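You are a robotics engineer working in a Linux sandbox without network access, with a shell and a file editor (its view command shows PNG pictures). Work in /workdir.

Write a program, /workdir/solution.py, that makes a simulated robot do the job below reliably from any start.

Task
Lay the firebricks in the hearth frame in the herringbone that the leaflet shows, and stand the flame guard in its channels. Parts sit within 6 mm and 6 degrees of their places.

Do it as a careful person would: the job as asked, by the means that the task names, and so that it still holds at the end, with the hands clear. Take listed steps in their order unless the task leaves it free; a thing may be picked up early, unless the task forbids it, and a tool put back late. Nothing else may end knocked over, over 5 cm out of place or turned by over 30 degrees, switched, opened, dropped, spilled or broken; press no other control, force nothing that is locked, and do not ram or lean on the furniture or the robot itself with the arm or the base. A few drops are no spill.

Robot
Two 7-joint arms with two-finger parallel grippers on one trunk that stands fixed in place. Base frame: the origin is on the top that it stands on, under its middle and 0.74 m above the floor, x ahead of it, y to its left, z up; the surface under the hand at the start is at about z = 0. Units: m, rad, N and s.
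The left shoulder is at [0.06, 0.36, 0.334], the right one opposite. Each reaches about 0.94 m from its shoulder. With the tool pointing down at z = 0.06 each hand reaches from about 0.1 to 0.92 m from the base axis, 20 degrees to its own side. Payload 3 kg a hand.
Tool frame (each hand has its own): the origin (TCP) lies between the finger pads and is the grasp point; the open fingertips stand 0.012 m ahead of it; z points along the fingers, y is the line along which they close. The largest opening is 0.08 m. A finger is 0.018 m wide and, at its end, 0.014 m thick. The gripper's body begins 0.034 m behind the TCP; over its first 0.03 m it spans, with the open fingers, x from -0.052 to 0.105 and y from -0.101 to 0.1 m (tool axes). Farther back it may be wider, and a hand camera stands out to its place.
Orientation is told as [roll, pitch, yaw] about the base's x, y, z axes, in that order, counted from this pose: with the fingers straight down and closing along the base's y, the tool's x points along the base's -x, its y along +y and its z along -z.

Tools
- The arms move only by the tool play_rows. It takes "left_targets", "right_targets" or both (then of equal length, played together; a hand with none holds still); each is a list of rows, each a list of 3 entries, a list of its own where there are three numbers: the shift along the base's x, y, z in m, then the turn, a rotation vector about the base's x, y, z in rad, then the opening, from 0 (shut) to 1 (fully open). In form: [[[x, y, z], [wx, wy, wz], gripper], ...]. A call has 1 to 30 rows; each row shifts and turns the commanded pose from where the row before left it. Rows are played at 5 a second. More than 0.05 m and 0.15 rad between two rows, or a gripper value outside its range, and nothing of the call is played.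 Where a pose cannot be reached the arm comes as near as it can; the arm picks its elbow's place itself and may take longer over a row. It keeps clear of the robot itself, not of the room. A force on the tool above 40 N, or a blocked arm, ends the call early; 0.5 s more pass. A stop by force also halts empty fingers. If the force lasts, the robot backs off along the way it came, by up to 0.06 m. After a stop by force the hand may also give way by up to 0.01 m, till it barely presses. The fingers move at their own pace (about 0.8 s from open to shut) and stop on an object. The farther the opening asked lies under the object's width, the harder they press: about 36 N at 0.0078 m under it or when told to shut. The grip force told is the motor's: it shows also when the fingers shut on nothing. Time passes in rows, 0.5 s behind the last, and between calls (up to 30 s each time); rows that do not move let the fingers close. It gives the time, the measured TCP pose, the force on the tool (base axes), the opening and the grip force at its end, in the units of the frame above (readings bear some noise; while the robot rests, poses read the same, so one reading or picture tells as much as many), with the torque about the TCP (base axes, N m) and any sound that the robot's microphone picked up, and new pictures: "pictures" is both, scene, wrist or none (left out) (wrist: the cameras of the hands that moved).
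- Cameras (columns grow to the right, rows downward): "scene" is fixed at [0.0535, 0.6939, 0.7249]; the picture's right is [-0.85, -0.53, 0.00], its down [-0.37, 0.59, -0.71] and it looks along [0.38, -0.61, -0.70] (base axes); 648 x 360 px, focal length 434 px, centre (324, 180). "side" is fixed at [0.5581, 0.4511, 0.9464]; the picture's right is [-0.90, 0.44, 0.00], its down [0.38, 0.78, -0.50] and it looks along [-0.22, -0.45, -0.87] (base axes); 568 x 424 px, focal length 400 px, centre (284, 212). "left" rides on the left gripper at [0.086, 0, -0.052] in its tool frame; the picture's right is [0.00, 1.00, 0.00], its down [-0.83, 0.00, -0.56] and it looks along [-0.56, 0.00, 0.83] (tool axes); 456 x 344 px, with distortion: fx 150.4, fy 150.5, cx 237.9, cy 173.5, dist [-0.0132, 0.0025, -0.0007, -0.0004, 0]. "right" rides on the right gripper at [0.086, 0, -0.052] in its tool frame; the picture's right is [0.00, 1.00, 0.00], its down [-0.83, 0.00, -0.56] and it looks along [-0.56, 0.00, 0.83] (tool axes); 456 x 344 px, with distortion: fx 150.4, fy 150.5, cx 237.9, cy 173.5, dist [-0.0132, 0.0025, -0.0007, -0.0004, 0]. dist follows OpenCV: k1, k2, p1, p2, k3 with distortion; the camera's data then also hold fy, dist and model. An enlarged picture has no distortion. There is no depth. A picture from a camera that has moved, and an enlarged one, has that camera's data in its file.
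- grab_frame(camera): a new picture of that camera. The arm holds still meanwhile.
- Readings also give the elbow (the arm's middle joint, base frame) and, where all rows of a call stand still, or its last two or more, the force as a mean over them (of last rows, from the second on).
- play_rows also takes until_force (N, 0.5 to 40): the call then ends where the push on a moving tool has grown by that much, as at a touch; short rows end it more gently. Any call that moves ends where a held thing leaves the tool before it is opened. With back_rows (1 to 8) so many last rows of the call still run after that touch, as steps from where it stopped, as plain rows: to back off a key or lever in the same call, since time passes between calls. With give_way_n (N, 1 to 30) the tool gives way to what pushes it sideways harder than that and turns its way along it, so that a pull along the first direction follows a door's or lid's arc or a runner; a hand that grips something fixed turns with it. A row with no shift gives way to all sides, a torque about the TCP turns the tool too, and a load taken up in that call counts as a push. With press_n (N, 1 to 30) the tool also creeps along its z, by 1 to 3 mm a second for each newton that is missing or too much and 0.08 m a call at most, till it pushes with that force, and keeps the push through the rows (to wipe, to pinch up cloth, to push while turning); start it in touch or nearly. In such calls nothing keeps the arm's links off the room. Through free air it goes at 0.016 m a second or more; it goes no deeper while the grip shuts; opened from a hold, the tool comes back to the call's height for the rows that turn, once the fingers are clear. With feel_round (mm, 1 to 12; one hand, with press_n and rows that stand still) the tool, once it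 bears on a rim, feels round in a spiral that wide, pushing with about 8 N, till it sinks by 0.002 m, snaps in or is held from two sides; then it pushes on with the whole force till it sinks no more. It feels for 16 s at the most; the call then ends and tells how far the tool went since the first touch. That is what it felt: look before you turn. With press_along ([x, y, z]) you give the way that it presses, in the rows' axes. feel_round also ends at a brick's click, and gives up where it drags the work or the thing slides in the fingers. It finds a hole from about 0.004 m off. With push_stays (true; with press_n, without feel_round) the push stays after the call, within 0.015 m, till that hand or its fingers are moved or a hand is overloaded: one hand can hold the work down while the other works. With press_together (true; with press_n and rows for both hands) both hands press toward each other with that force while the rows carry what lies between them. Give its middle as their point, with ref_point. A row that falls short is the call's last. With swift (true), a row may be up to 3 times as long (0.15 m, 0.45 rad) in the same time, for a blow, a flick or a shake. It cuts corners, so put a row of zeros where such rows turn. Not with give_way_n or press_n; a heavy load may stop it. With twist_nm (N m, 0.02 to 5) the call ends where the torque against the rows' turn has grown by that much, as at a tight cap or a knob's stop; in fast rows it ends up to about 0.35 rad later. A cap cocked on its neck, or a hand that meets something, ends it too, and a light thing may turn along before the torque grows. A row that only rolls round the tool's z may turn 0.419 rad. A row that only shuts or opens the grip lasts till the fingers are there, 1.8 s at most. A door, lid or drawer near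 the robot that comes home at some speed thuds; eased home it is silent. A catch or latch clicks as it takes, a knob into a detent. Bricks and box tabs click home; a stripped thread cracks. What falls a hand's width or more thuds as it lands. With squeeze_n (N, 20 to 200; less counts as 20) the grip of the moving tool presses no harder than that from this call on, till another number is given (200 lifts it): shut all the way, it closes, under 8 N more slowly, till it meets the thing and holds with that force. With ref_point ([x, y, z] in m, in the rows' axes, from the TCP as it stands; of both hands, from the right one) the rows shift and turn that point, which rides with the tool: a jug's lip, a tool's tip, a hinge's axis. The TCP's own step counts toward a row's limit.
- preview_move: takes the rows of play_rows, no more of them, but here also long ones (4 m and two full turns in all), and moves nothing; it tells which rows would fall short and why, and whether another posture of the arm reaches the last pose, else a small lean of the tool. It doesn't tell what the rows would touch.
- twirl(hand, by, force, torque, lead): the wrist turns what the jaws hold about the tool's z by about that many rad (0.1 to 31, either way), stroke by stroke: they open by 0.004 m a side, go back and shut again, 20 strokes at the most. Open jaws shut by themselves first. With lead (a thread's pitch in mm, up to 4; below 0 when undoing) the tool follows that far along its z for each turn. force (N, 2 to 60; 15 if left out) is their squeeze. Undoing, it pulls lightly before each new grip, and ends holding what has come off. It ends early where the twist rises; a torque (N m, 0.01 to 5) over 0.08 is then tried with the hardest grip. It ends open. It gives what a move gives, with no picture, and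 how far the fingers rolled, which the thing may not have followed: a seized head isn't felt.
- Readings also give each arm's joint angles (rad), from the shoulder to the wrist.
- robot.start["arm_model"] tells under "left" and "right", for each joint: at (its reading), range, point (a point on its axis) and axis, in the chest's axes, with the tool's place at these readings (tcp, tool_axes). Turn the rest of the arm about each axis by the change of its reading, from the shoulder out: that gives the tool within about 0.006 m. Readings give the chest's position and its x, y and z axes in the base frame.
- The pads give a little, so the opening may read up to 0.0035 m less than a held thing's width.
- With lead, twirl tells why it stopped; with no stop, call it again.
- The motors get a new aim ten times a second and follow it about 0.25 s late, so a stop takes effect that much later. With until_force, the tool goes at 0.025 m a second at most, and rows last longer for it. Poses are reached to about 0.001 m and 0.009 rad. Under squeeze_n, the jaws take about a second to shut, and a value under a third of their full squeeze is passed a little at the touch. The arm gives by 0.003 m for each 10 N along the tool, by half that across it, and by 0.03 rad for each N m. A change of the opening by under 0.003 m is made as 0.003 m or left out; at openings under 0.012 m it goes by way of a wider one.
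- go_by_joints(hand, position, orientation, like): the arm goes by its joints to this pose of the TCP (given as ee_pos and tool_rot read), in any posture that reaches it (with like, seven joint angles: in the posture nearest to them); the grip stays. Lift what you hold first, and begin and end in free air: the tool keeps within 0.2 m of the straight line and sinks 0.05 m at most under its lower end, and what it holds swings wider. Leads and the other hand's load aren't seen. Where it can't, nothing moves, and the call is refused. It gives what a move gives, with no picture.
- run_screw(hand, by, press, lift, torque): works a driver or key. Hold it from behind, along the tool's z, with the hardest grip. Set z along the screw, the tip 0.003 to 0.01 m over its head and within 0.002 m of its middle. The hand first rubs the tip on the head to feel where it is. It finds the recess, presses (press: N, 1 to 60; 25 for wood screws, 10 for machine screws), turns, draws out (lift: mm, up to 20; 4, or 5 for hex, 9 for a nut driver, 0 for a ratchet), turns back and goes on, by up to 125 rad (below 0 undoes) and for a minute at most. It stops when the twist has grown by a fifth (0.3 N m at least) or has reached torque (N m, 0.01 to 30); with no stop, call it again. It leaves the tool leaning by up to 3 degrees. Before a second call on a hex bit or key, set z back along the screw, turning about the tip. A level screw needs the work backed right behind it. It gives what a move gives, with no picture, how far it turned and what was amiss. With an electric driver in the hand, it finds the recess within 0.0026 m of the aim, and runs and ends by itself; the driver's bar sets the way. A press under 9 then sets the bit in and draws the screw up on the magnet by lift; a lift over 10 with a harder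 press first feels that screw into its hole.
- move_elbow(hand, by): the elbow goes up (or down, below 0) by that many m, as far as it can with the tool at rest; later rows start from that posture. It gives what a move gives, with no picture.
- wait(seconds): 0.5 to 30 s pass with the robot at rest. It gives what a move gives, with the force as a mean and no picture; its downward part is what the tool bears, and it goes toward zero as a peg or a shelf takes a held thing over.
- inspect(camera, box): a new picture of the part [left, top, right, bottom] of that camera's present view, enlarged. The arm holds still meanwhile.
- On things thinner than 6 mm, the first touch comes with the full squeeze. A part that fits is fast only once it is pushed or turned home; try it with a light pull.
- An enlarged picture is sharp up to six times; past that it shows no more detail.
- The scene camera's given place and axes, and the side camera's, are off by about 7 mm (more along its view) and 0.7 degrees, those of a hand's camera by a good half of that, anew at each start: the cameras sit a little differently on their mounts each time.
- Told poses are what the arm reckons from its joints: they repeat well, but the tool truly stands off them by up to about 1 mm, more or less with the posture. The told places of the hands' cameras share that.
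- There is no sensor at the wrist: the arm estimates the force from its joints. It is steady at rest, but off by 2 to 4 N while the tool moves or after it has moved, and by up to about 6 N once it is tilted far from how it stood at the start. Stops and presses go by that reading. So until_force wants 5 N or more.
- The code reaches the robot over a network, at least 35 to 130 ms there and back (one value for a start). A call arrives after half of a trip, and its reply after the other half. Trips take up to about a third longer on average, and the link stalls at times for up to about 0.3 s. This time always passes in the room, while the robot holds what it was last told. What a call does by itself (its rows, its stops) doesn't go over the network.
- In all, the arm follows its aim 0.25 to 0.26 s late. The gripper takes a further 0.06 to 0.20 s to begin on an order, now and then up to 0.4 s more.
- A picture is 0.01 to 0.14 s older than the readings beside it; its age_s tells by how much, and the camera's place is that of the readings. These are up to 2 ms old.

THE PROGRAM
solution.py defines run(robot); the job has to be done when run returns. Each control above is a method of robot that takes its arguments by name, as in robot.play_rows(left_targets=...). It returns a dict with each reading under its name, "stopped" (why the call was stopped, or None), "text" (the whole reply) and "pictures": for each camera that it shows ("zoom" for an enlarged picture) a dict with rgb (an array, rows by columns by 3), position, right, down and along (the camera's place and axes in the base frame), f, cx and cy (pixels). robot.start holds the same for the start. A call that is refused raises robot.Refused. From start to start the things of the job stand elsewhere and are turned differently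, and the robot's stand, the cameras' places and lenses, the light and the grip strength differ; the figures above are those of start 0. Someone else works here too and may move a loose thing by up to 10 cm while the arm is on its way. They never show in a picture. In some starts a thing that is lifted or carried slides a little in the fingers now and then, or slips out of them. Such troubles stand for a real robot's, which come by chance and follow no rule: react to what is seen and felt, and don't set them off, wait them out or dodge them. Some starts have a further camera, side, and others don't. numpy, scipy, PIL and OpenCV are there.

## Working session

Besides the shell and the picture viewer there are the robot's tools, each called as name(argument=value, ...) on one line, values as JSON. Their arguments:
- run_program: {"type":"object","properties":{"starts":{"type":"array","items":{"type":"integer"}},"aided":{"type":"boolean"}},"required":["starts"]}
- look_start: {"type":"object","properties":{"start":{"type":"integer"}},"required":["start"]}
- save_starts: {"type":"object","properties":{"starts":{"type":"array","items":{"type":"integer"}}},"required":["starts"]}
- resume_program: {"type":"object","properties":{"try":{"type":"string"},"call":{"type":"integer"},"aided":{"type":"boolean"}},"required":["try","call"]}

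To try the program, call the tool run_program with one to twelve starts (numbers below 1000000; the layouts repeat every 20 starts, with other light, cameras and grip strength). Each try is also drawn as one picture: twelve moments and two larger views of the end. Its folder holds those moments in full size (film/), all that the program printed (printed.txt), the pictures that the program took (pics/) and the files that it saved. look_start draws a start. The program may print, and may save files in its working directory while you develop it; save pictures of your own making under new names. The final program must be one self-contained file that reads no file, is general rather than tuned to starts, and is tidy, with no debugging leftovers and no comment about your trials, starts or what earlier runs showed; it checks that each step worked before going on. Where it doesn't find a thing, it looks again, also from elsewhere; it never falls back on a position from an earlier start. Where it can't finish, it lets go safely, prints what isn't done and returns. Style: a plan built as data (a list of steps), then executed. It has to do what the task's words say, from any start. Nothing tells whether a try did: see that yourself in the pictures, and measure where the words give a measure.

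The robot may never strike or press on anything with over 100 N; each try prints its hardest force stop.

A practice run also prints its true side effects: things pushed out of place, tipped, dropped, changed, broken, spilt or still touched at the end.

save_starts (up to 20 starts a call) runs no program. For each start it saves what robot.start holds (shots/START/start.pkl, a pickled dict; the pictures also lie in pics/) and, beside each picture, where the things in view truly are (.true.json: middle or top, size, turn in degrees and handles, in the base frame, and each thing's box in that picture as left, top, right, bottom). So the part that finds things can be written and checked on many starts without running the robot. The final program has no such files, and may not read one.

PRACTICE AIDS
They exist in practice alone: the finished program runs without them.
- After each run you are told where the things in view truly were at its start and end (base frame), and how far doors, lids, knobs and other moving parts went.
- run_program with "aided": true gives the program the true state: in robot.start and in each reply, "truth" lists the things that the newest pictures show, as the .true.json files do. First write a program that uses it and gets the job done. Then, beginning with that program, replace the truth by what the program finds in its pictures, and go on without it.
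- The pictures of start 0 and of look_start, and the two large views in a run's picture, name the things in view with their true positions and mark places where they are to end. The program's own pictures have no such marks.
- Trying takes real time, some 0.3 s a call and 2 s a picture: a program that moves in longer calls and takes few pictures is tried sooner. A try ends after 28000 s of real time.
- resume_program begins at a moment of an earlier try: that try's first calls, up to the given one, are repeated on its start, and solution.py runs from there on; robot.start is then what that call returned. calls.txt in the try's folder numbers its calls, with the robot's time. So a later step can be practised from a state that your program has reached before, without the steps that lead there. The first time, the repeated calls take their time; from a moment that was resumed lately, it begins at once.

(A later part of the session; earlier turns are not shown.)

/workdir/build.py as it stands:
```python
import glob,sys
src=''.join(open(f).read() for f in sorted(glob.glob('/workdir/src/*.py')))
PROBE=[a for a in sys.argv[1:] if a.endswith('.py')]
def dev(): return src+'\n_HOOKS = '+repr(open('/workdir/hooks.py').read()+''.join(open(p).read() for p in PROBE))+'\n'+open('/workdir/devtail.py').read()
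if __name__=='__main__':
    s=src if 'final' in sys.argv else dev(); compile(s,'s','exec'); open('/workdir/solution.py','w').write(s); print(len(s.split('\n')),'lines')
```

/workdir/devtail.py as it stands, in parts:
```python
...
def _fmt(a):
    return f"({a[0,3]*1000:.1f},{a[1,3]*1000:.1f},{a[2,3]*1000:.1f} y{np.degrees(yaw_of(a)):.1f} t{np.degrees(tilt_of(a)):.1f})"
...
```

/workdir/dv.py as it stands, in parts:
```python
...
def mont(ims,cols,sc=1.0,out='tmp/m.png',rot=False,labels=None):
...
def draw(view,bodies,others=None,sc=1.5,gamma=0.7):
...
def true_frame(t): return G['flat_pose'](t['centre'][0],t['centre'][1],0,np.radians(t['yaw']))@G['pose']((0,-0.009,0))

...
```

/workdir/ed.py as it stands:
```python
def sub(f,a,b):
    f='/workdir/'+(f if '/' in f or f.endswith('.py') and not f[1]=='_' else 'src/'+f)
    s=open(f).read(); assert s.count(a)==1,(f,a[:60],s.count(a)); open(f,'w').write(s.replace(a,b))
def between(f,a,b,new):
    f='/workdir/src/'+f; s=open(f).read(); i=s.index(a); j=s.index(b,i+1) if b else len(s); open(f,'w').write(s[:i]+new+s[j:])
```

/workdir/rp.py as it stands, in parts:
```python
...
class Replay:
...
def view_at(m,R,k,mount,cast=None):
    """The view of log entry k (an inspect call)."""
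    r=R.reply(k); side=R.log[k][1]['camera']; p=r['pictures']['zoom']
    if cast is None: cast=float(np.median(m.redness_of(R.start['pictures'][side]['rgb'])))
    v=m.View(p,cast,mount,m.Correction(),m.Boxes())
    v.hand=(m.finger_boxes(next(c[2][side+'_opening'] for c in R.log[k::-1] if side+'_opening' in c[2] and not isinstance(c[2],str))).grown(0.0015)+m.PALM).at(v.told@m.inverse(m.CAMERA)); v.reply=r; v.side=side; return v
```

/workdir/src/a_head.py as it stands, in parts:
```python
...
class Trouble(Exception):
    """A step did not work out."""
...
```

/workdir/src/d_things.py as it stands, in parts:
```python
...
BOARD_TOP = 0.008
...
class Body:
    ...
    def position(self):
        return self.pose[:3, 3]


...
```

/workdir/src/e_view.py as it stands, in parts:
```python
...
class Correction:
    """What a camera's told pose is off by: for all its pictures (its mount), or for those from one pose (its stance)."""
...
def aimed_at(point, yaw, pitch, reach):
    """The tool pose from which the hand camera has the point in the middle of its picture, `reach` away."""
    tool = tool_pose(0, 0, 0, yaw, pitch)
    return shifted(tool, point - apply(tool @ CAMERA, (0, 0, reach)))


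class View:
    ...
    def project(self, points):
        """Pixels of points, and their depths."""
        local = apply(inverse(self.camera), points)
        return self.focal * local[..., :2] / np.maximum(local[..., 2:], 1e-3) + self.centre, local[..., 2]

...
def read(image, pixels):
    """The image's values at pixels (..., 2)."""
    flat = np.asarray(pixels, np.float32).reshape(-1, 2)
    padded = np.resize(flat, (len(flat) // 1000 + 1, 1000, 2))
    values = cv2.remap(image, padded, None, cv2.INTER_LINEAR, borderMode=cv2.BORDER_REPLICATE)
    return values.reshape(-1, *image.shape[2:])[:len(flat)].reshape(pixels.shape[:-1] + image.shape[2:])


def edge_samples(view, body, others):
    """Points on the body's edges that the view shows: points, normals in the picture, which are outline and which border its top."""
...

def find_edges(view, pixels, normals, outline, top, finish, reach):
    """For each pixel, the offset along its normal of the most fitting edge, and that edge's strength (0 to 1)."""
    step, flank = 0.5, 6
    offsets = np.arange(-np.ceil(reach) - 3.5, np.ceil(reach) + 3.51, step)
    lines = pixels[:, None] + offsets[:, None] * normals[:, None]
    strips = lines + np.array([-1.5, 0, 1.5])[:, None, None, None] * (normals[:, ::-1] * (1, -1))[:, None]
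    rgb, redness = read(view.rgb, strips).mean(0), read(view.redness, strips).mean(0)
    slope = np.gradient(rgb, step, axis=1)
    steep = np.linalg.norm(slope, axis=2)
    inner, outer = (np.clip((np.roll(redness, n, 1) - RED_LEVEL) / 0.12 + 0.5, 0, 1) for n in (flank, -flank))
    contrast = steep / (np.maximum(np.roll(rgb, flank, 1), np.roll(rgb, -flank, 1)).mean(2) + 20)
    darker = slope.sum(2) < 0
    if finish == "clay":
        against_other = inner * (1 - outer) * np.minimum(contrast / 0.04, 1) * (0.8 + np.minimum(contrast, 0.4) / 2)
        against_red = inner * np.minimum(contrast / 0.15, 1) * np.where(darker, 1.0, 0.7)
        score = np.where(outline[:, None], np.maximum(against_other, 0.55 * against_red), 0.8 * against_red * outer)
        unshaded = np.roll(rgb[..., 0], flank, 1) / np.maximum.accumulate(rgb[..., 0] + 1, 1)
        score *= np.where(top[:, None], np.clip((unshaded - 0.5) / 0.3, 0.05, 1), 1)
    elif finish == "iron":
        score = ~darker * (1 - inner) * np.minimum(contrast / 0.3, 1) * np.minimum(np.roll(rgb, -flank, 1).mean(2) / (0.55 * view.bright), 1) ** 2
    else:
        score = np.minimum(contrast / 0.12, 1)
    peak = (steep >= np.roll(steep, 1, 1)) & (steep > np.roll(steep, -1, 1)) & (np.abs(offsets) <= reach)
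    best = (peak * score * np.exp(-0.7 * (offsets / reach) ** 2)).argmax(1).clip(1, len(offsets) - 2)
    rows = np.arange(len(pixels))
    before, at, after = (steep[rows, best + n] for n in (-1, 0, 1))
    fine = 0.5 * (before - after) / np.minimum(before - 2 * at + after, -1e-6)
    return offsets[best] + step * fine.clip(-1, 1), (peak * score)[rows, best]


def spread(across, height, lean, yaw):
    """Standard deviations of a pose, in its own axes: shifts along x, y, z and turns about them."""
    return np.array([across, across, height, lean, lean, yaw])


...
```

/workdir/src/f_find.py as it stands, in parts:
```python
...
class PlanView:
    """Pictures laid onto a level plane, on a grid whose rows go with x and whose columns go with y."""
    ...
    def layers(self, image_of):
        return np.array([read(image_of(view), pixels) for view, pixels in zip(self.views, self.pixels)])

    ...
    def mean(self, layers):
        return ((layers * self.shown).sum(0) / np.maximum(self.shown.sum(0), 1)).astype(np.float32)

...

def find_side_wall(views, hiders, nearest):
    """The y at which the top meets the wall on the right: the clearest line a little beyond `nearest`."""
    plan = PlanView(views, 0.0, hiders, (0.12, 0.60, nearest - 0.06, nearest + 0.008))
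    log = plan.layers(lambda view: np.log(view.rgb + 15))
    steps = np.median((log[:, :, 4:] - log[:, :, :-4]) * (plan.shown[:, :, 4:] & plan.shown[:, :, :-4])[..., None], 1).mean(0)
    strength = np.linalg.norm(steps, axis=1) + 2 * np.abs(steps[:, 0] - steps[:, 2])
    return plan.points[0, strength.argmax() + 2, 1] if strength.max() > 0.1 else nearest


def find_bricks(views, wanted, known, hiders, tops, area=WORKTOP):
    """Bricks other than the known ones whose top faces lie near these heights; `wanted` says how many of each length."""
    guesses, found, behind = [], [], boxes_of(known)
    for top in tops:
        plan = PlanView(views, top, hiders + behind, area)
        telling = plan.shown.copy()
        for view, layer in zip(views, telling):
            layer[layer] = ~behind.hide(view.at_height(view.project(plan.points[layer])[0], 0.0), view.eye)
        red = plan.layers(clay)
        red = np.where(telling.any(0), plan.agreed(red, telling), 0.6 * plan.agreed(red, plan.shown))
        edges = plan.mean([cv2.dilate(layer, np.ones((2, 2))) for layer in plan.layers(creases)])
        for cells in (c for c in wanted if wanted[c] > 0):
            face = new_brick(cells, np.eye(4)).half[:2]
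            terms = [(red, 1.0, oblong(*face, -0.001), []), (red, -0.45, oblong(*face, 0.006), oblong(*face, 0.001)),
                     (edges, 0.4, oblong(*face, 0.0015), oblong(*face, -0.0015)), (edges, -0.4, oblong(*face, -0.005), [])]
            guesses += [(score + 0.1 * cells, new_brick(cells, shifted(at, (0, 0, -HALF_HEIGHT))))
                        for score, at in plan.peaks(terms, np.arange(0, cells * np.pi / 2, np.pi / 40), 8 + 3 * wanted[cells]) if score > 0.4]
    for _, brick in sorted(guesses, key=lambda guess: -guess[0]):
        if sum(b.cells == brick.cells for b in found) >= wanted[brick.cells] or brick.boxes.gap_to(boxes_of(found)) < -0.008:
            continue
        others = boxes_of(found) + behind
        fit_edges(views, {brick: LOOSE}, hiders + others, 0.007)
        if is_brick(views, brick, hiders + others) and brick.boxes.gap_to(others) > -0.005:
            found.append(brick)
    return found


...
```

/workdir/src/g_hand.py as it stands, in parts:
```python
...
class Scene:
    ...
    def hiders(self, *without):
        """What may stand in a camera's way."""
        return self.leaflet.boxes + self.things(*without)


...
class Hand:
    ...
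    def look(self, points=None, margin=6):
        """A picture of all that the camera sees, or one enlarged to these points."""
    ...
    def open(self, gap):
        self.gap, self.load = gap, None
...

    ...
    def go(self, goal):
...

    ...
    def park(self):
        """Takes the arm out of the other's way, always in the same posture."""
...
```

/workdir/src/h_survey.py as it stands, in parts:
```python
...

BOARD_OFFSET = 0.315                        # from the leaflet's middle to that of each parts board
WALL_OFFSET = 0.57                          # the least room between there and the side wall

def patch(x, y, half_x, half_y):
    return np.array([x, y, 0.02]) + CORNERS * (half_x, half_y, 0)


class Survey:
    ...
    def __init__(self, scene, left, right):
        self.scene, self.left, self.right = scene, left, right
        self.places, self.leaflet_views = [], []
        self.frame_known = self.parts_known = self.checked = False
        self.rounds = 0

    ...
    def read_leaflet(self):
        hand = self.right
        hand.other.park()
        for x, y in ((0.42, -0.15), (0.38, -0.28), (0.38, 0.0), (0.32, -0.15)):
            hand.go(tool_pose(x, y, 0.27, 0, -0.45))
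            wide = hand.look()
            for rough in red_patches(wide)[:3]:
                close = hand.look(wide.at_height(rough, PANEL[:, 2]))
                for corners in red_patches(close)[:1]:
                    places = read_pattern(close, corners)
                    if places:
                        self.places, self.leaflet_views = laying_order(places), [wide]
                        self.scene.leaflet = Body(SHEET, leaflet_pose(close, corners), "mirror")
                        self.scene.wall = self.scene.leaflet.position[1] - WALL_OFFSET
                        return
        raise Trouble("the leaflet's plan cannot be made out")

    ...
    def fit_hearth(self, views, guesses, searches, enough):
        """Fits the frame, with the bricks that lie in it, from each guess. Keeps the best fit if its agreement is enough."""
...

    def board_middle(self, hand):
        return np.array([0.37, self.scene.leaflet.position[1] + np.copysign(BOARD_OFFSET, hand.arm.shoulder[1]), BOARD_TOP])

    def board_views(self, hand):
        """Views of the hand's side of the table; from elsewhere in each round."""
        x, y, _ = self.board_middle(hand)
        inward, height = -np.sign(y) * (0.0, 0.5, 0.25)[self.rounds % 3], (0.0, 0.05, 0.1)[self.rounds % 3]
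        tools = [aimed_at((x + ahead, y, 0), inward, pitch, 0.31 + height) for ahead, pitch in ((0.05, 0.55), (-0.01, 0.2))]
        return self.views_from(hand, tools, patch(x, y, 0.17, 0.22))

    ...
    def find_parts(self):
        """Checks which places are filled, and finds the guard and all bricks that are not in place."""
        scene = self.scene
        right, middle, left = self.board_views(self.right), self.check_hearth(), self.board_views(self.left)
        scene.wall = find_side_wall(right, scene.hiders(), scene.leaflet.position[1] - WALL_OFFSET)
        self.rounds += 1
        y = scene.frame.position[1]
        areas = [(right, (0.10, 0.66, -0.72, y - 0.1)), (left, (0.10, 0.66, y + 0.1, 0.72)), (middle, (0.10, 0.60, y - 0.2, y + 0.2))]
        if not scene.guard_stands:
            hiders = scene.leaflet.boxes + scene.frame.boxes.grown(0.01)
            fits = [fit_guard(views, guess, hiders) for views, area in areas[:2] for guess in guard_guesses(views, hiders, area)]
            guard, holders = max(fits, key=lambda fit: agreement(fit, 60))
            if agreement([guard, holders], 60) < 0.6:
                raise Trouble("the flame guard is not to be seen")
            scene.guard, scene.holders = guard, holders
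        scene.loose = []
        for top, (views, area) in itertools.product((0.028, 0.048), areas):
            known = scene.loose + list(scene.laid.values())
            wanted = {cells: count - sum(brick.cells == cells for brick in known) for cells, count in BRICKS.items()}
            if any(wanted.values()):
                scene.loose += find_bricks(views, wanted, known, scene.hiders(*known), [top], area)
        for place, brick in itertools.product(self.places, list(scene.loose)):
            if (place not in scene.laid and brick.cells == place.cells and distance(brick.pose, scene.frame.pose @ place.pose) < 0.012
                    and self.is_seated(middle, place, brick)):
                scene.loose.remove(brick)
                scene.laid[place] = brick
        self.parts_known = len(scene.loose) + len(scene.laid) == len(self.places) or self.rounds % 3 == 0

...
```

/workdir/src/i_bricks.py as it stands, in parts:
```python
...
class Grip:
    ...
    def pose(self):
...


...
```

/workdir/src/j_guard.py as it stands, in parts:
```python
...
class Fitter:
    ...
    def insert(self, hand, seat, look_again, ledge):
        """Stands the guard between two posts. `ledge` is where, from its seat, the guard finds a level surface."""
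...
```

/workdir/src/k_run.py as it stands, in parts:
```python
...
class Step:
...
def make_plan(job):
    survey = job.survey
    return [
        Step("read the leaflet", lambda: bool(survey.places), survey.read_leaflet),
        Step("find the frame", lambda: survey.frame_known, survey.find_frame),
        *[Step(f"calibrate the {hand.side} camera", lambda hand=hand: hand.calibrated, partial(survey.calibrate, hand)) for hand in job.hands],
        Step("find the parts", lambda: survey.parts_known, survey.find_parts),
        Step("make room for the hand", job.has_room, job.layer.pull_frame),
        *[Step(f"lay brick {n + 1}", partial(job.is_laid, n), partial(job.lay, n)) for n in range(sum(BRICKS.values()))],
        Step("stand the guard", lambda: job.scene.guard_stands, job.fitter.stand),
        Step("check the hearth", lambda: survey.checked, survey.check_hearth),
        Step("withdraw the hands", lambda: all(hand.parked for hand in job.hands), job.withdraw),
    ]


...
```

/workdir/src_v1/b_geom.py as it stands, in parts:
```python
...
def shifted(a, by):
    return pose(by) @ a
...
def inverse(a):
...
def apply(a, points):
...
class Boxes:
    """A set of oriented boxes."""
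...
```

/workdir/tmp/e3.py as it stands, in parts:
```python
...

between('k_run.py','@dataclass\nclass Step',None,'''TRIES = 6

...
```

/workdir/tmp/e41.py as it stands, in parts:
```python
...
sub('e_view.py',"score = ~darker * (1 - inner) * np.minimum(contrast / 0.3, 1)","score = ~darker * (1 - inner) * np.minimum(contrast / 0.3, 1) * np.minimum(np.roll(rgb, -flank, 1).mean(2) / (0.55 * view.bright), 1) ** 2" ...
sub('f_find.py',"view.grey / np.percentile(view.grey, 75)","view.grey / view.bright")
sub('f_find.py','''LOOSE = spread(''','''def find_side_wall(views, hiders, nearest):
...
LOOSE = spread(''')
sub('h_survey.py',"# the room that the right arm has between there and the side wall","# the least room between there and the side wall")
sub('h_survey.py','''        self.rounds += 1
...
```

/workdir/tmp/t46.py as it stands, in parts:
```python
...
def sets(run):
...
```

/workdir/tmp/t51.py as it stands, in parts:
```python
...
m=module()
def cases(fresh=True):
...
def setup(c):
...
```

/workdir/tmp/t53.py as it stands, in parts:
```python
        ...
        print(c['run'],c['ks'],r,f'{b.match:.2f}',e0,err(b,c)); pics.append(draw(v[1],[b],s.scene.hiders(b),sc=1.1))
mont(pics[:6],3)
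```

```bash
cd /workdir && cat > tmp/t57.py <<'E'
import sys; sys.path.insert(0,'.'); sys.path.insert(0,'tmp')
from t46 import *
pics=[]
for run in ('019_start39','019_start29','018_start22','018_start24'):
    k,right,left,leaf,frame,t=next(sets('runs/'+run))
    plan=PlanView(right,0.0,leaf.boxes,(0.0,0.74,-0.80,-0.40))
    for i in (0,2):
        im=read(right[i].rgb,plan.pixels[i])*plan.shown[i][...,None]
        pics.append(cv2.resize(im.astype(np.uint8),None,fx=1,fy=1))
mont(pics,8)
E
python tmp/t57.py
```

```text
(no output)
```

View /workdir/tmp/m.png

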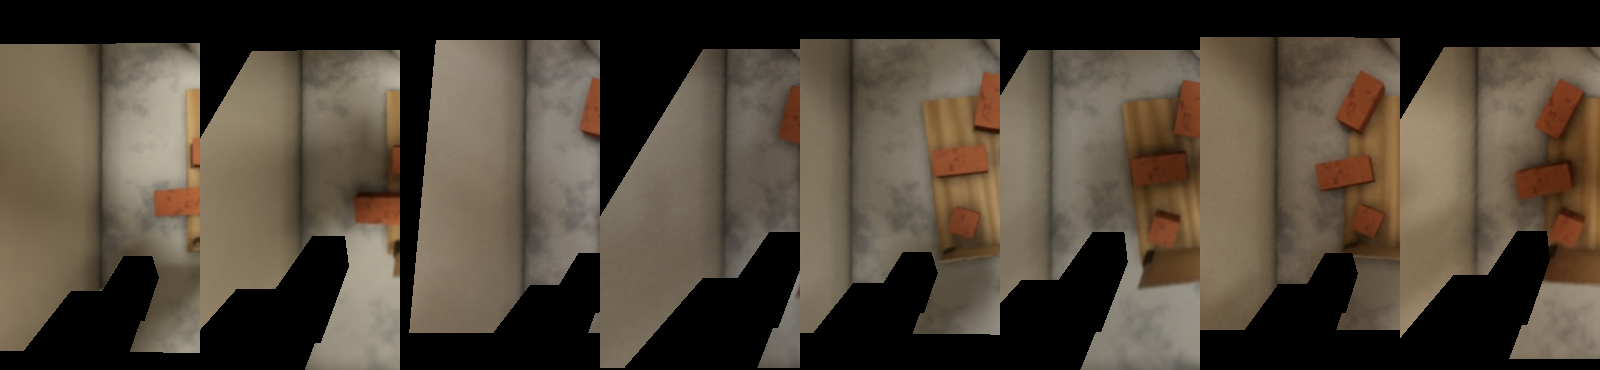

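```bash
cd /workdir && cat > tmp/t58.py <<'E'
import sys; sys.path.insert(0,'.'); sys.path.insert(0,'tmp')
from t46 import *
def wall(views):
    plan = PlanView(views, 0.0, Boxes(), (0.12, 0.50, -0.80, -0.48))
    grey = plan.layers(lambda view: np.log(view.grey + 15))
    dips = plan.mean([cv2.morphologyEx(cv2.blur(layer, (1, 9)), cv2.MORPH_BLACKHAT, np.ones((1, 11))) for layer in grey])
    s = np.percentile(dips, 25, axis=0)
    k=s.argmax(); o=s.copy(); o[max(0,k-6):k+7]=0
    return plan.points[0,k,1],s[k],o.max()
for run in sorted(glob.glob('runs/01[89]_start*')):
    k,right,left,leaf,frame,t=next(sets(run))
    for v in right: v.mount=Correction()
    R=Replay(run); v0=view_at(m,R,next(j for j,c in enumerate(R.log) if c[0]=='inspect'),Correction())
    print(run[5:],*['%.3f %.2f/%.2f |'%wall(v) for v in ([right[0]],[right[2]],[v0])])
E
python tmp/t58.py
```

```text
018_start22 -0.700 0.28/0.00 | -0.700 0.27/0.00 | -0.800 0.00/0.00 |
018_start23 -0.664 0.26/0.00 | -0.666 0.24/0.02 | -0.800 0.00/0.00 |
018_start24 -0.644 0.28/0.00 | -0.644 0.27/0.00 | -0.800 0.00/0.00 |
018_start25 -0.650 0.34/0.00 | -0.650 0.28/0.00 | -0.800 0.00/0.00 |
018_start26 -0.700 0.30/0.00 | -0.702 0.28/0.00 | -0.800 0.00/0.00 |
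018_start27 -0.646 0.28/0.00 | -0.646 0.27/0.00 | -0.800 0.00/0.00 |
018_start28 -0.652 0.29/0.00 | -0.652 0.28/0.01 | -0.800 0.00/0.00 |
018_start30 -0.652 0.29/0.00 | -0.652 0.30/0.00 | -0.800 0.00/0.00 |
018_start31 -0.658 0.27/0.01 | -0.660 0.29/0.01 | -0.800 0.00/0.00 |
018_start32 -0.702 0.24/0.00 | -0.700 0.25/0.01 | -0.800 0.00/0.00 |
018_start33 -0.658 0.33/0.00 | -0.660 0.30/0.01 | -0.800 0.00/0.00 |
018_start37 -0.654 0.29/0.00 | -0.654 0.29/0.00 | -0.800 0.00/0.00 |
019_start20 -0.648 0.28/0.01 | -0.648 0.26/0.01 | -0.800 0.00/0.00 |
019_start21 -0.638 0.29/0.00 | -0.638 0.28/0.00 | -0.800 0.00/0.00 |
019_start29 -0.552 0.30/0.00 | -0.552 0.28/0.00 | -0.800 0.00/0.00 |
019_start34 -0.656 0.32/0.00 | -0.658 0.29/0.00 | -0.800 0.00/0.00 |
019_start35 -0.652 0.35/0.00 | -0.652 0.30/0.01 | -0.800 0.00/0.00 |
019_start36 -0.648 0.29/0.00 | -0.648 0.27/0.00 | -0.800 0.00/0.00 |
019_start38 -0.692 0.26/0.01 | -0.692 0.23/0.00 | -0.800 0.00/0.00 |
019_start39 -0.604 0.33/0.00 | -0.604 0.30/0.00 | -0.800 0.00/0.00 |
```

```bash
cd /workdir && python - <<'E'
from ed import *
between('f_find.py','def find_side_wall(','def find_bricks(','''def find_side_wall(view):
    """The y at which the top meets the wall on the right, which shows as a dark line along its whole length; None if there is none."""
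    plan = PlanView([view], 0.0, Boxes(), (0.14, 0.48, -0.80, -0.48))
    shade = cv2.blur(plan.layers(lambda view: np.log(view.grey + 15))[0], (1, 9))
    line = np.percentile(plan.shown[0] * cv2.morphologyEx(shade, cv2.MORPH_BLACKHAT, np.ones((1, 11))), 25, axis=0)
    return plan.points[0, line.argmax(), 1] if line.max() > 0.08 else None


''')
between('h_survey.py','BOARD_OFFSET =','def patch(','''BOARDS = {"right": 0.28, "left": 0.91}      # about how far from the side wall the parts boards lie


''')
sub('h_survey.py','''                        self.scene.wall = self.scene.leaflet.position[1] - WALL_OFFSET
''','')
sub('h_survey.py','''        scene.wall = find_side_wall(right, scene.hiders(), scene.leaflet.position[1] - WALL_OFFSET)
''','')
sub('h_survey.py','self.frame_known = self.parts_known = self.checked = False','self.wall_known = self.frame_known = self.parts_known = self.checked = False')
between('h_survey.py','    def board_middle(','    def board_views(','''    def find_wall(self):
        for x, y, pitch in ((0.38, -0.34, 0.35), (0.42, -0.30, 0.55), (0.36, -0.30, 0.15)):
            self.right.other.park()
            self.right.go(aimed_at((x, y, 0), 0, pitch, 0.33))
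            wall = find_side_wall(self.right.look())
            if wall:
                self.scene.wall, self.wall_known = wall, True
                return
        raise Trouble("the side wall is not to be seen")

    def board_middle(self, hand):
        return np.array([0.37, self.scene.wall + BOARDS[hand.side], BOARD_TOP])

''')
sub('k_run.py','''        Step("find the parts"''','''        Step("find the side wall", lambda: survey.wall_known, survey.find_wall),
        Step("find the parts"''')
E
cat tmp/t34.py | head -30; awk '/^\[10[0-9]\]|^\[1[1-5][0-9]\]/' runs/019_start34/out.txt | cut -c1-210 | grep -v "^\[[0-9]*\] \(swing\|STOP\)"
```

```text
import sys,time; sys.path.insert(0,'.')
from rp import *
from dv import TRUTH,true_frame
m=module(); M=m.__dict__; globals().update({k:v for k,v in M.items() if not k.startswith('_')})
R=Replay('runs/015_start9'); LIM=float(sys.argv[1])
PL=[Place(*map(int,p)) for p in '0021 2011 3012 4011 4112 1121 0112 1212 2221 2311 3321 0311'.split()]
for s in map(int,sys.argv[2:]):
    J=Job(R); sc=J.scene; L=J.layer; J.survey.places=PL; t0=time.time()
    for h in J.hands: h.readings[h.side+'_joint angles']=h.resting
    TR={t['name']:t for t in TRUTH[s]}; t=TR.get('firebrick hearth leaflet'); lx,ly=t['centre'][:2] if t else (0.641,-0.05)
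    sc.leaflet=Body(SHEET,flat_pose(lx-0.096,ly,0),'mirror'); sc.wall=ly-WALL_OFFSET
    sc.frame=Body(FRAME,true_frame(TR['hearth frame']),'iron'); g=TR['flame guard']
    sc.guard=Body(GUARD,flat_pose(*g['centre'],np.radians(g['yaw'])),'mirror'); sc.holders=Body(POSTS,sc.guard.pose@inverse(GUARD_IN_POSTS),'iron')
    sc.loose=[new_brick(2 if t['name'][0]=='l' else 1,flat_pose(*t['centre'],np.radians(t['yaw']))) for t in TRUTH[s] if t['name'].endswith('firebrick')]
    pull=L.lack_of_room(); out=[f'pull {pull}']; sc.frame.pose=shifted(sc.frame.pose,(-pull-0.004*(pull>0),0,0))
    for pl in PL:
        B=[b for b in sc.loose if b.cells==pl.cells]
        c=L.choose([g for b in B for g in grips_of(b)],pl,LIM); rough=not c
        if not c: c=L.choose([g for b in B for g in rough_grips_of(b)],None,LIM)
        if not c: out.append(f'FAIL{[b.position[:2].round(3).tolist() for b in B]}'); b=B[0]
        else:
            h,g=c; b=g.brick; e,q=next(h.postures(raised(g.pose,HOVER),[g.pose],h.other.resting))
            if rough or e>1.0: out.append(f"{'R' if rough else ''}{h.side[0]}{b.position[:2].round(2).tolist()} e{e:.1f} c{g.cost:.1f} sl{h.slack(q)*1000:.0f} sk{wrap(yaw_of(g.tool),np.pi):.2f} p{tilt_of(g.tool):.2f}")
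        sc.loose.remove(b); b.pose=sc.frame.pose@pl.pose; sc.laid[pl]=b
    print(s,f'{time.time()-t0:.0f}s',' | '.join(out),flush=True)
[107] take True opening 0.0484 q[ 0.7  1.   0.6  1.4 -0.6  0.9 -3.2] 12s
[109] check_hold tool-in-brick (-0.7,-0.7,14.6 y179.7 t0.4) 2(343.3,-299.0,54.3 y90.4 t0.5) m1.00/292 err[-0.7 -0.   0.3] 0.4/0.5 0s
[113] check_hold tool-in-brick (-1.5,-0.2,14.1 y179.7 t0.6) 2(413.1,10.5,42.9 y178.8 t0.3) m1.00/267 err[-0.9 -0.5  0.9] 0.8/0.3 0s
[113] follow_hearth (339.7,-65.5,0.2 y178.7 t0.1) m0.97/144 err[ 2.5 -1.5  0.2] 0.7/0.1 0s
[113] aim [ 0.  -0.8] free [0. 0. 0.] 0s
[122] let_in TROUBLE the left hand was stopped in row 7 (left hand): the force on the tool changed by as much as was asked; the commanded pose now lies on the row's line, as far along as the tool got
[125] check_hold tool-in-brick (-2.3,-0.2,13.8 y179.6 t4.4) 2(414.8,8.3,42.9 y178.6 t4.4) m1.00/273 err[-0.2 -0.7  0.9] 0.6/-0.6 0s
[125] follow_hearth (339.7,-65.6,0.3 y178.7 t0.1) m0.88/153 err[ 2.5 -1.6  0.3] 0.7/0.1 0s
[125] aim [ 0.  -0.8] free [0. 0. 0.] 0s
[128] check_hold tool-in-brick (-2.5,-0.4,14.1 y179.5 t4.5) 2(415.8,8.5,43.6 y178.7 t0.1) m1.00/261 err[-0.2 -0.5  0.6] 0.7/0.1 0s
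[128] follow_hearth (339.9,-65.8,-0.2 y178.5 t0.1) m0.92/165 err[ 2.7 -1.8 -0.2] 0.5/0.1 0s
[128] aim [-0.  -0.8] free [0. 0. 0.] 0s
[137] let_in TROUBLE the left hand was stopped in row 6 (left hand): the force on the tool changed by as much as was asked; the commanded pose now lies on the row's line, as far along as the tool got
[140] check_hold tool-in-brick (-3.5,-0.4,14.2 y179.5 t10.2) 2(415.9,7.5,42.6 y178.5 t5.9) m1.00/266 err[-0.1 -0.5  0.6] 0.5/-0.1 0s
[140] follow_hearth (339.8,-65.6,0.1 y178.7 t0.1) m0.96/179 err[ 2.6 -1.6  0.1] 0.7/0.1 0s
[140] aim [-0.  -0.8] free [0. 0. 0.] 0s
[143] check_hold tool-in-brick (-3.5,-0.1,13.8 y179.6 t10.1) 2(416.7,9.0,43.1 y178.8 t0.2) m1.00/256 err[-0.3  0.   0.1] 0.8/-0.8 0s
[143] follow_hearth (339.5,-65.2,0.2 y178.7 t0.2) m0.86/179 err[ 2.4 -1.2  0.2] 0.7/0.2 0s
[143] aim [ 0.  -0.8] free [0. 0. 0.] 0s
[152] let_in drop 2.0 miss [-1.5 -0.2 -0.6] [5.2 1.7 3.7] F[-3.3, 0.1, -1.1] 6s
[156] follow_hearth (339.6,-65.4,0.3 y178.6 t0.2) m0.83/184 err[ 2.4 -1.4  0.3] 0.6/0.2 0s
[156] is_seated True off(1.8,-1.0,0.1 y0.1 t0.0) 2(414.7,8.8,15.3 y178.7 t0.2) m0.98/262 err[-1.3 -0.2  0.3] 0.7/0.2 0s
[156] lay ==== the square brick at column 3, row 1
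[156] choose left cost 0.02 room 13.8 brick (500.4,285.2,19.3 y-149.4 t0.6) tool (0.0,0.0,15.0 y180.0 t0.0) aside 0 0s
```

```bash
cd /workdir && cat > tmp/t59.py <<'E'
import sys; sys.path.insert(0,'.'); sys.path.insert(0,'tmp')
from t51 import *
pics=[]
for c in cases():
    if (c['run'][-2:],c['ks'][0]) in (('33',88),('24',87)):
        s,v,p,b=setup(c); f=s.scene.frame
        s.fit_hearth(v,[f.pose],(0.004,),0.0); f=s.scene.frame
        pics+=[draw(x,[f],s.scene.hiders(f),sc=1.7,gamma=0.5) for x in v]
mont(pics,2)
E
python tmp/t59.py
```

```text
(no output)
```

View /workdir/tmp/m.png

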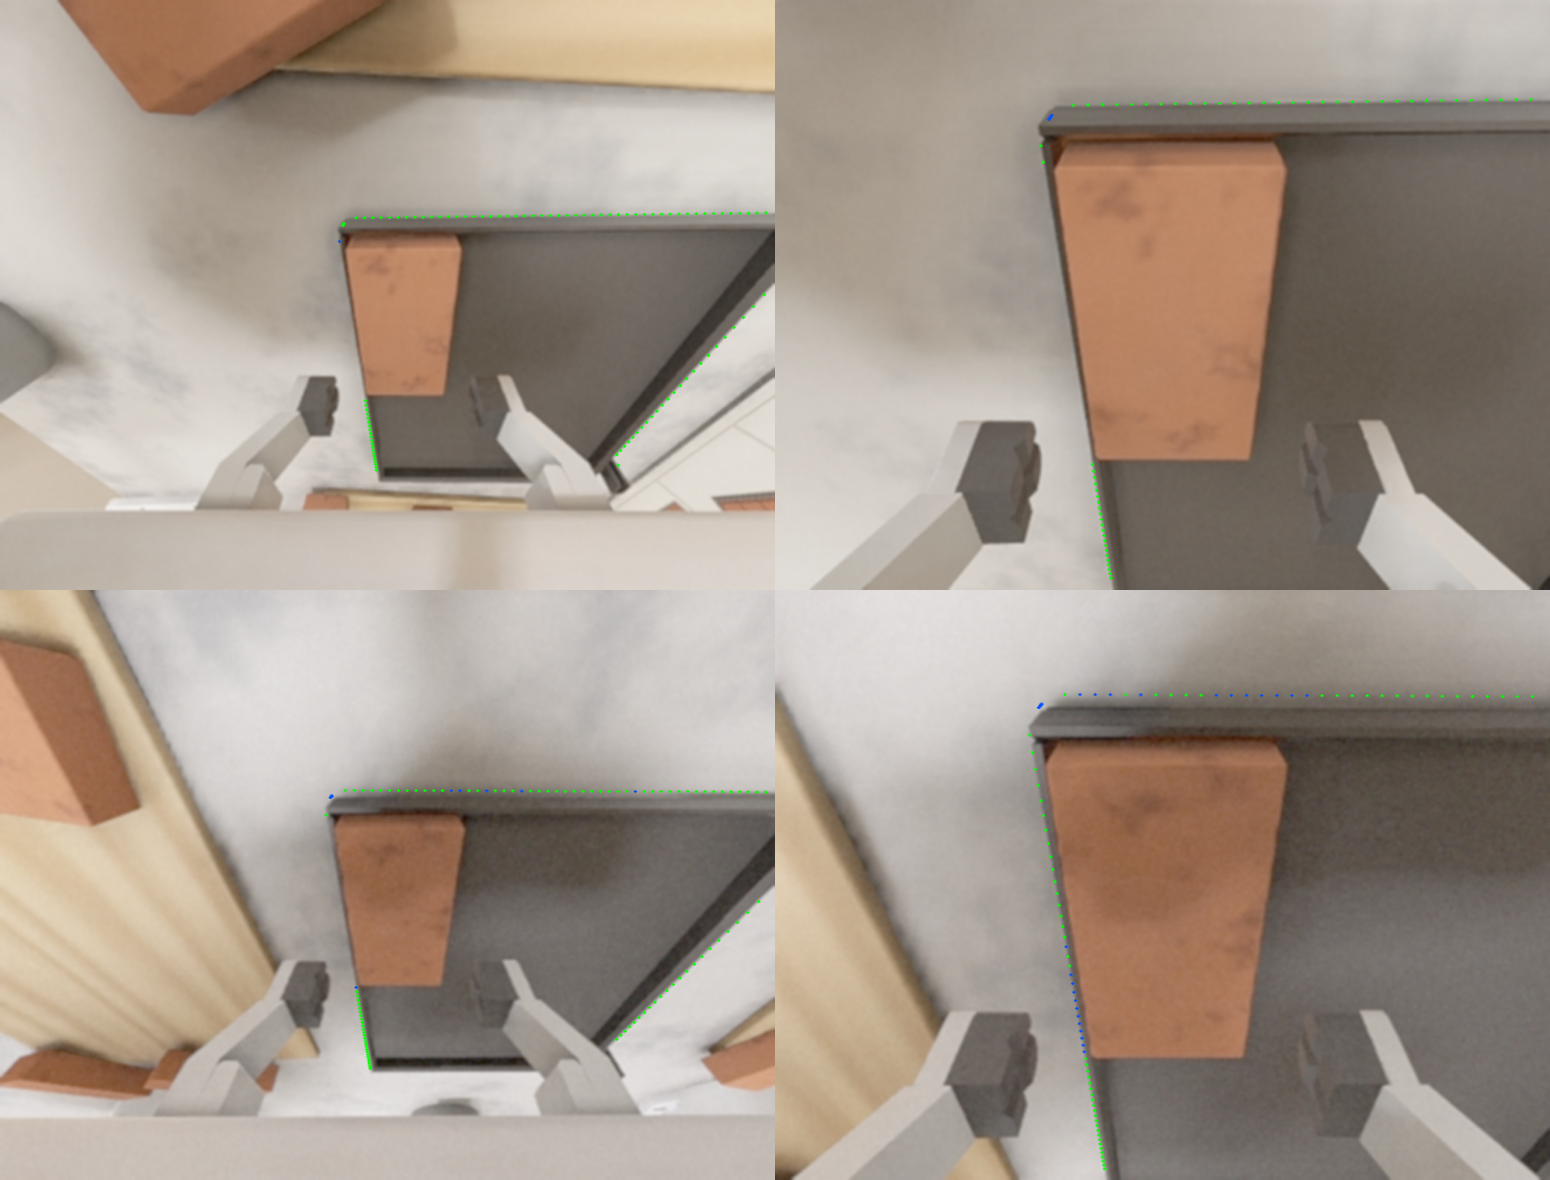

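```bash
cd /workdir && cat > tmp/t60.py <<'E'
import sys; sys.path.insert(0,'.'); sys.path.insert(0,'tmp')
import build,t51,inspect
from t51 import *
src=build.src; i=src.index('def find_edges('); j=src.index('def spread('); code=src[i:j]
a=code.index('        score = ~darker'); b=code.index('\n',a)
B='np.roll(rgb, -flank, 1).mean(2) / view.bright'
VAR={'now':code[a:b].strip(),
 'nobright':'score = ~darker*(1-inner)*np.minimum(contrast/0.3,1)',
 'sq+floor':f'score = ~darker*(1-inner)*np.minimum(contrast/0.2,1)**2*np.clip({B}/0.55,0.6,1)**2',
 'sq+0.4':f'score = ~darker*(1-inner)*np.minimum(contrast/0.2,1)**2*np.minimum({B}/0.4,1)**2',
 'sq.15+far':f'score = ~darker*(1-inner)*np.minimum(contrast/0.15,1)**2*np.minimum(np.maximum.accumulate(rgb.mean(2)[:,::-1],1)[:,::-1]/view.bright/0.5,1)**2*np.clip({B}/0.55,0.7,1)',
}
C=[c for c in cases()]
for name in sys.argv[1:] or VAR:
    exec(code[:a]+'        '+VAR[name]+code[b:],m.__dict__)
    rng=np.random.default_rng(0); E=[]
    for c in C:
        if len(c['laid'])>4: continue
        s,v,p,br=setup(c); t=next(t for t in c['truth'] if t['name']=='hearth frame')
        tf=dv.true_frame(t); f=s.scene.frame
        g=m.shifted(f.pose,np.r_[tf[:2,3]-f.pose[:2,3]+rng.normal(0,0.001,2),0])
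        s.fit_hearth(v,[g],(0.004,),0.0); f=s.scene.frame
        e=(m.apply(f.pose,(0,0.009,0.015))-t['centre'])*1000; E.append((np.hypot(*e[:2]),e[2],f.match))
    E=np.array(E); print(name,len(E),np.percentile(E,[0,10,50,90,100],axis=0).T.round(2).tolist(),flush=True)
E
python tmp/t60.py
```

```text
now 30 [[0.17, 0.45, 1.11, 1.98, 3.62], [-0.94, -0.3, 0.07, 0.61, 1.5], [0.5, 0.74, 0.93, 1.0, 1.0]]
nobright 30 [[0.24, 0.45, 1.1, 1.98, 3.62], [-0.93, -0.3, 0.07, 0.61, 1.5], [0.58, 0.79, 0.95, 1.0, 1.0]]
sq+floor 30 [[0.18, 0.45, 1.1, 1.98, 3.62], [-0.94, -0.31, 0.07, 0.61, 1.5], [0.49, 0.77, 0.92, 1.0, 1.0]]
sq+0.4 30 [[0.23, 0.45, 1.11, 1.98, 3.62], [-0.94, -0.3, 0.08, 0.62, 1.5], [0.5, 0.78, 0.94, 1.0, 1.0]]
sq.15+far 30 [[0.26, 0.45, 1.1, 1.98, 3.62], [-0.94, -0.3, 0.07, 0.62, 1.5], [0.5, 0.78, 0.94, 1.0, 1.0]]
```

```bash
cd /workdir && cat > tmp/t61.py <<'E'
import sys; sys.path.insert(0,'.'); sys.path.insert(0,'tmp')
from t51 import *
for c in cases():
    if (c['run'][-2:],c['ks'][0]) in (('33',88),('24',87)):
        s,v,p,b=setup(c); t=next(t for t in c['truth'] if t['name']=='hearth frame'); f=s.scene.frame
        tf=dv.true_frame(t); print(c['run'],m._fmt(tf),m._fmt(f.pose),'eye',v[0].eye*1000,'mount',c['mount'][:3,3]*1000)
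        f.pose=m.shifted(f.pose,tf[:3,3]-f.pose[:3,3])
        for x in v:
            P,n,o,top=m.edge_samples(x,f,s.scene.hiders(f)); U,d=x.project(P)
            miss,st=m.find_edges(x,U,n,o,top,'iron',0.004*x.focal/np.median(d))
            L=m.apply(m.inverse(f.pose),P)*1000; mm=miss*d/x.focal*1000
            keys=[(round(q[0]) if abs(q[0])>125 else None,round(q[1]) if abs(q[1])>100 else None,round(q[2])) for q in L]
            for k in sorted(set(keys),key=str):
                w=np.array([q==k for q in keys])
                if w.sum()>5: print('  ',k,w.sum(),'miss mm',np.percentile(mm[w],[20,50,80]),'str %.2f'%st[w].mean(),'depth %.2f'%d[w].mean())
            print()
E
python tmp/t61.py
```

```text
runs/018_start24 (369.0,-42.5,0.0 y-87.0 t0.0) (366.8,-45.2,0.1 y-87.7 t0.0) eye [285.7 116.5 123.8] mount [ 0.7 -1.6 -5.8]
   (-129, None, 0) 47 miss mm [-3.1 -2.9 -2.8] str 0.95 depth 0.12
   (None, -105, 16) 23 miss mm [1.6 1.7 1.8] str 0.95 depth 0.20
   (None, 105, 16) 23 miss mm [-2.2 -2.  -1.9] str 1.00 depth 0.17

   (-129, None, 0) 31 miss mm [-2.9 -2.9 -2.8] str 0.97 depth 0.12
   (None, -105, 16) 23 miss mm [2.1 2.2 2.2] str 1.00 depth 0.19

runs/018_start33 (328.3,-25.0,0.0 y178.0 t0.0) (332.0,-25.0,0.8 y178.0 t0.0) eye [492.6  44.2 115.4] mount [-0.3  2.2  3. ]
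   (-130, None, 0) 49 miss mm [0.9 1.6 3.4] str 0.48 depth 0.11
   (None, -105, 16) 27 miss mm [-0.4 -0.2 -0.1] str 0.97 depth 0.21
   (None, 105, 16) 22 miss mm [0.5 0.6 0.7] str 1.00 depth 0.17

   (-130, None, 0) 33 miss mm [0.7 0.7 0.9] str 0.29 depth 0.11
   (None, -105, 16) 43 miss mm [0.3 0.3 0.3] str 0.73 depth 0.16
```

```bash
cd /workdir && python - <<'E'
s=open('tmp/t60.py').read()
i=s.index("        g=m.shifted"); j=s.index("    E=np.array(E)")
s=s[:i]+'''        P=[]; base=m.shifted(f.pose,np.r_[tf[:2,3]-f.pose[:2,3],0])
        for d in ((0.003,0),(-0.003,0),(0,0.003),(0,-0.003)):
            s,_,p,br=setup(c) if P else (s,v,p,br); s.fit_hearth(v,[m.shifted(base,(*d,0))],(0.004,),0.0); P.append(s.scene.frame.position*1000)
        P=np.array(P); E.append((np.linalg.norm(P-np.median(P,0),axis=1).max(),np.linalg.norm(P[:,:2]-tf[:2,3]*1000,axis=1).max(),s.scene.frame.match))
'''+s[j:]
s=s.replace("len(c['laid'])>4","len(c['laid'])>2")
open('tmp/t60.py','w').write(s)
E
python tmp/t60.py
```

```text
now 18 [[0.03, 0.04, 0.16, 3.55, 5.8], [0.48, 0.69, 1.7, 3.57, 3.71], [0.59, 0.64, 0.93, 1.0, 1.0]]
nobright 18 [[0.04, 0.08, 1.5, 4.55, 4.84], [0.48, 0.69, 2.21, 3.57, 3.71], [0.67, 0.77, 0.97, 1.0, 1.0]]
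sq+floor 18 [[0.03, 0.04, 0.18, 3.26, 4.9], [0.48, 0.69, 1.9, 3.57, 3.71], [0.42, 0.6, 0.93, 1.0, 1.0]]
sq+0.4 18 [[0.03, 0.04, 0.17, 3.33, 4.88], [0.48, 0.69, 1.9, 3.57, 3.72], [0.42, 0.68, 0.96, 1.0, 1.0]]
sq.15+far 18 [[0.03, 0.04, 0.17, 3.58, 4.9], [0.48, 0.7, 1.97, 3.57, 3.71], [0.52, 0.75, 0.97, 1.0, 1.0]]
```

```bash
cd /workdir && python - <<'E'
s=open('tmp/t60.py').read()
s=s.replace("P.append(s.scene.frame.position*1000)","P.append(s.scene.frame.position*1000); F.append(s.scene.frame)").replace("P=[]; base","P=[]; F=[]; base")
s=s.replace("    E=np.array(E)","""        if E[-1][0]>1.5:
            k=np.linalg.norm(P-np.median(P,0),axis=1).argmax(); print(c['run'],c['ks'],(P-tf[:3,3]*1000).round(1).tolist(),[round(f.match,2) for f in F]); pics.append(draw(v[1],[F[k]],s.scene.hiders(s.scene.frame),sc=1.15,gamma=0.5))
    E=np.array(E)""").replace("C=[c for","pics=[]\nC=[c for")+"\nmont(pics[:6],3)\n"
open('tmp/t62.py','w').write(s)
E
python tmp/t62.py sq+0.4
```

```text
runs/018_start22 [87, 88] [[-0.5, 0.3, -0.0], [-0.9, 0.3, -0.1], [-1.7, 2.1, -0.7], [-0.8, 0.3, -0.1]] [0.98, 0.98, 0.94, 0.99]
runs/018_start24 [115, 116] [[-1.0, -1.3, 0.3], [-1.0, -1.3, 0.3], [-1.0, -1.1, 0.3], [-0.9, -3.3, 0.2]] [0.99, 1.0, 0.99, 1.0]
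runs/018_start27 [87, 88] [[0.3, 1.2, 0.3], [-0.1, 1.1, 0.1], [0.1, 1.2, 0.2], [1.7, -1.3, 1.1]] [0.97, 0.95, 0.97, 0.42]
runs/018_start27 [143, 144] [[0.4, -0.0, -0.0], [0.3, -0.0, -0.0], [0.4, 0.1, -0.0], [0.7, -1.8, 0.1]] [0.5, 0.5, 0.5, 0.69]
runs/018_start28 [87, 88] [[1.9, 0.8, 0.6], [-0.4, -0.6, -0.1], [-0.4, -0.3, -0.0], [-0.2, -1.1, -0.3]] [0.42, 0.75, 0.75, 0.82]
runs/018_start31 [134, 135] [[-0.5, 0.5, 0.5], [-0.6, 0.5, 0.5], [-0.5, 0.5, 0.5], [-0.3, -3.6, 0.2]] [0.93, 0.94, 0.94, 0.94]
runs/018_start33 [88, 89] [[1.2, 0.1, 0.8], [-3.7, 0.3, 0.8], [1.2, 0.2, 0.8], [1.2, 0.1, 0.8]] [0.78, 0.77, 0.78, 0.79]
sq+0.4 18 [[0.03, 0.04, 0.17, 3.33, 4.88], [0.48, 0.69, 1.9, 3.57, 3.72], [0.42, 0.68, 0.96, 1.0, 1.0]]
```

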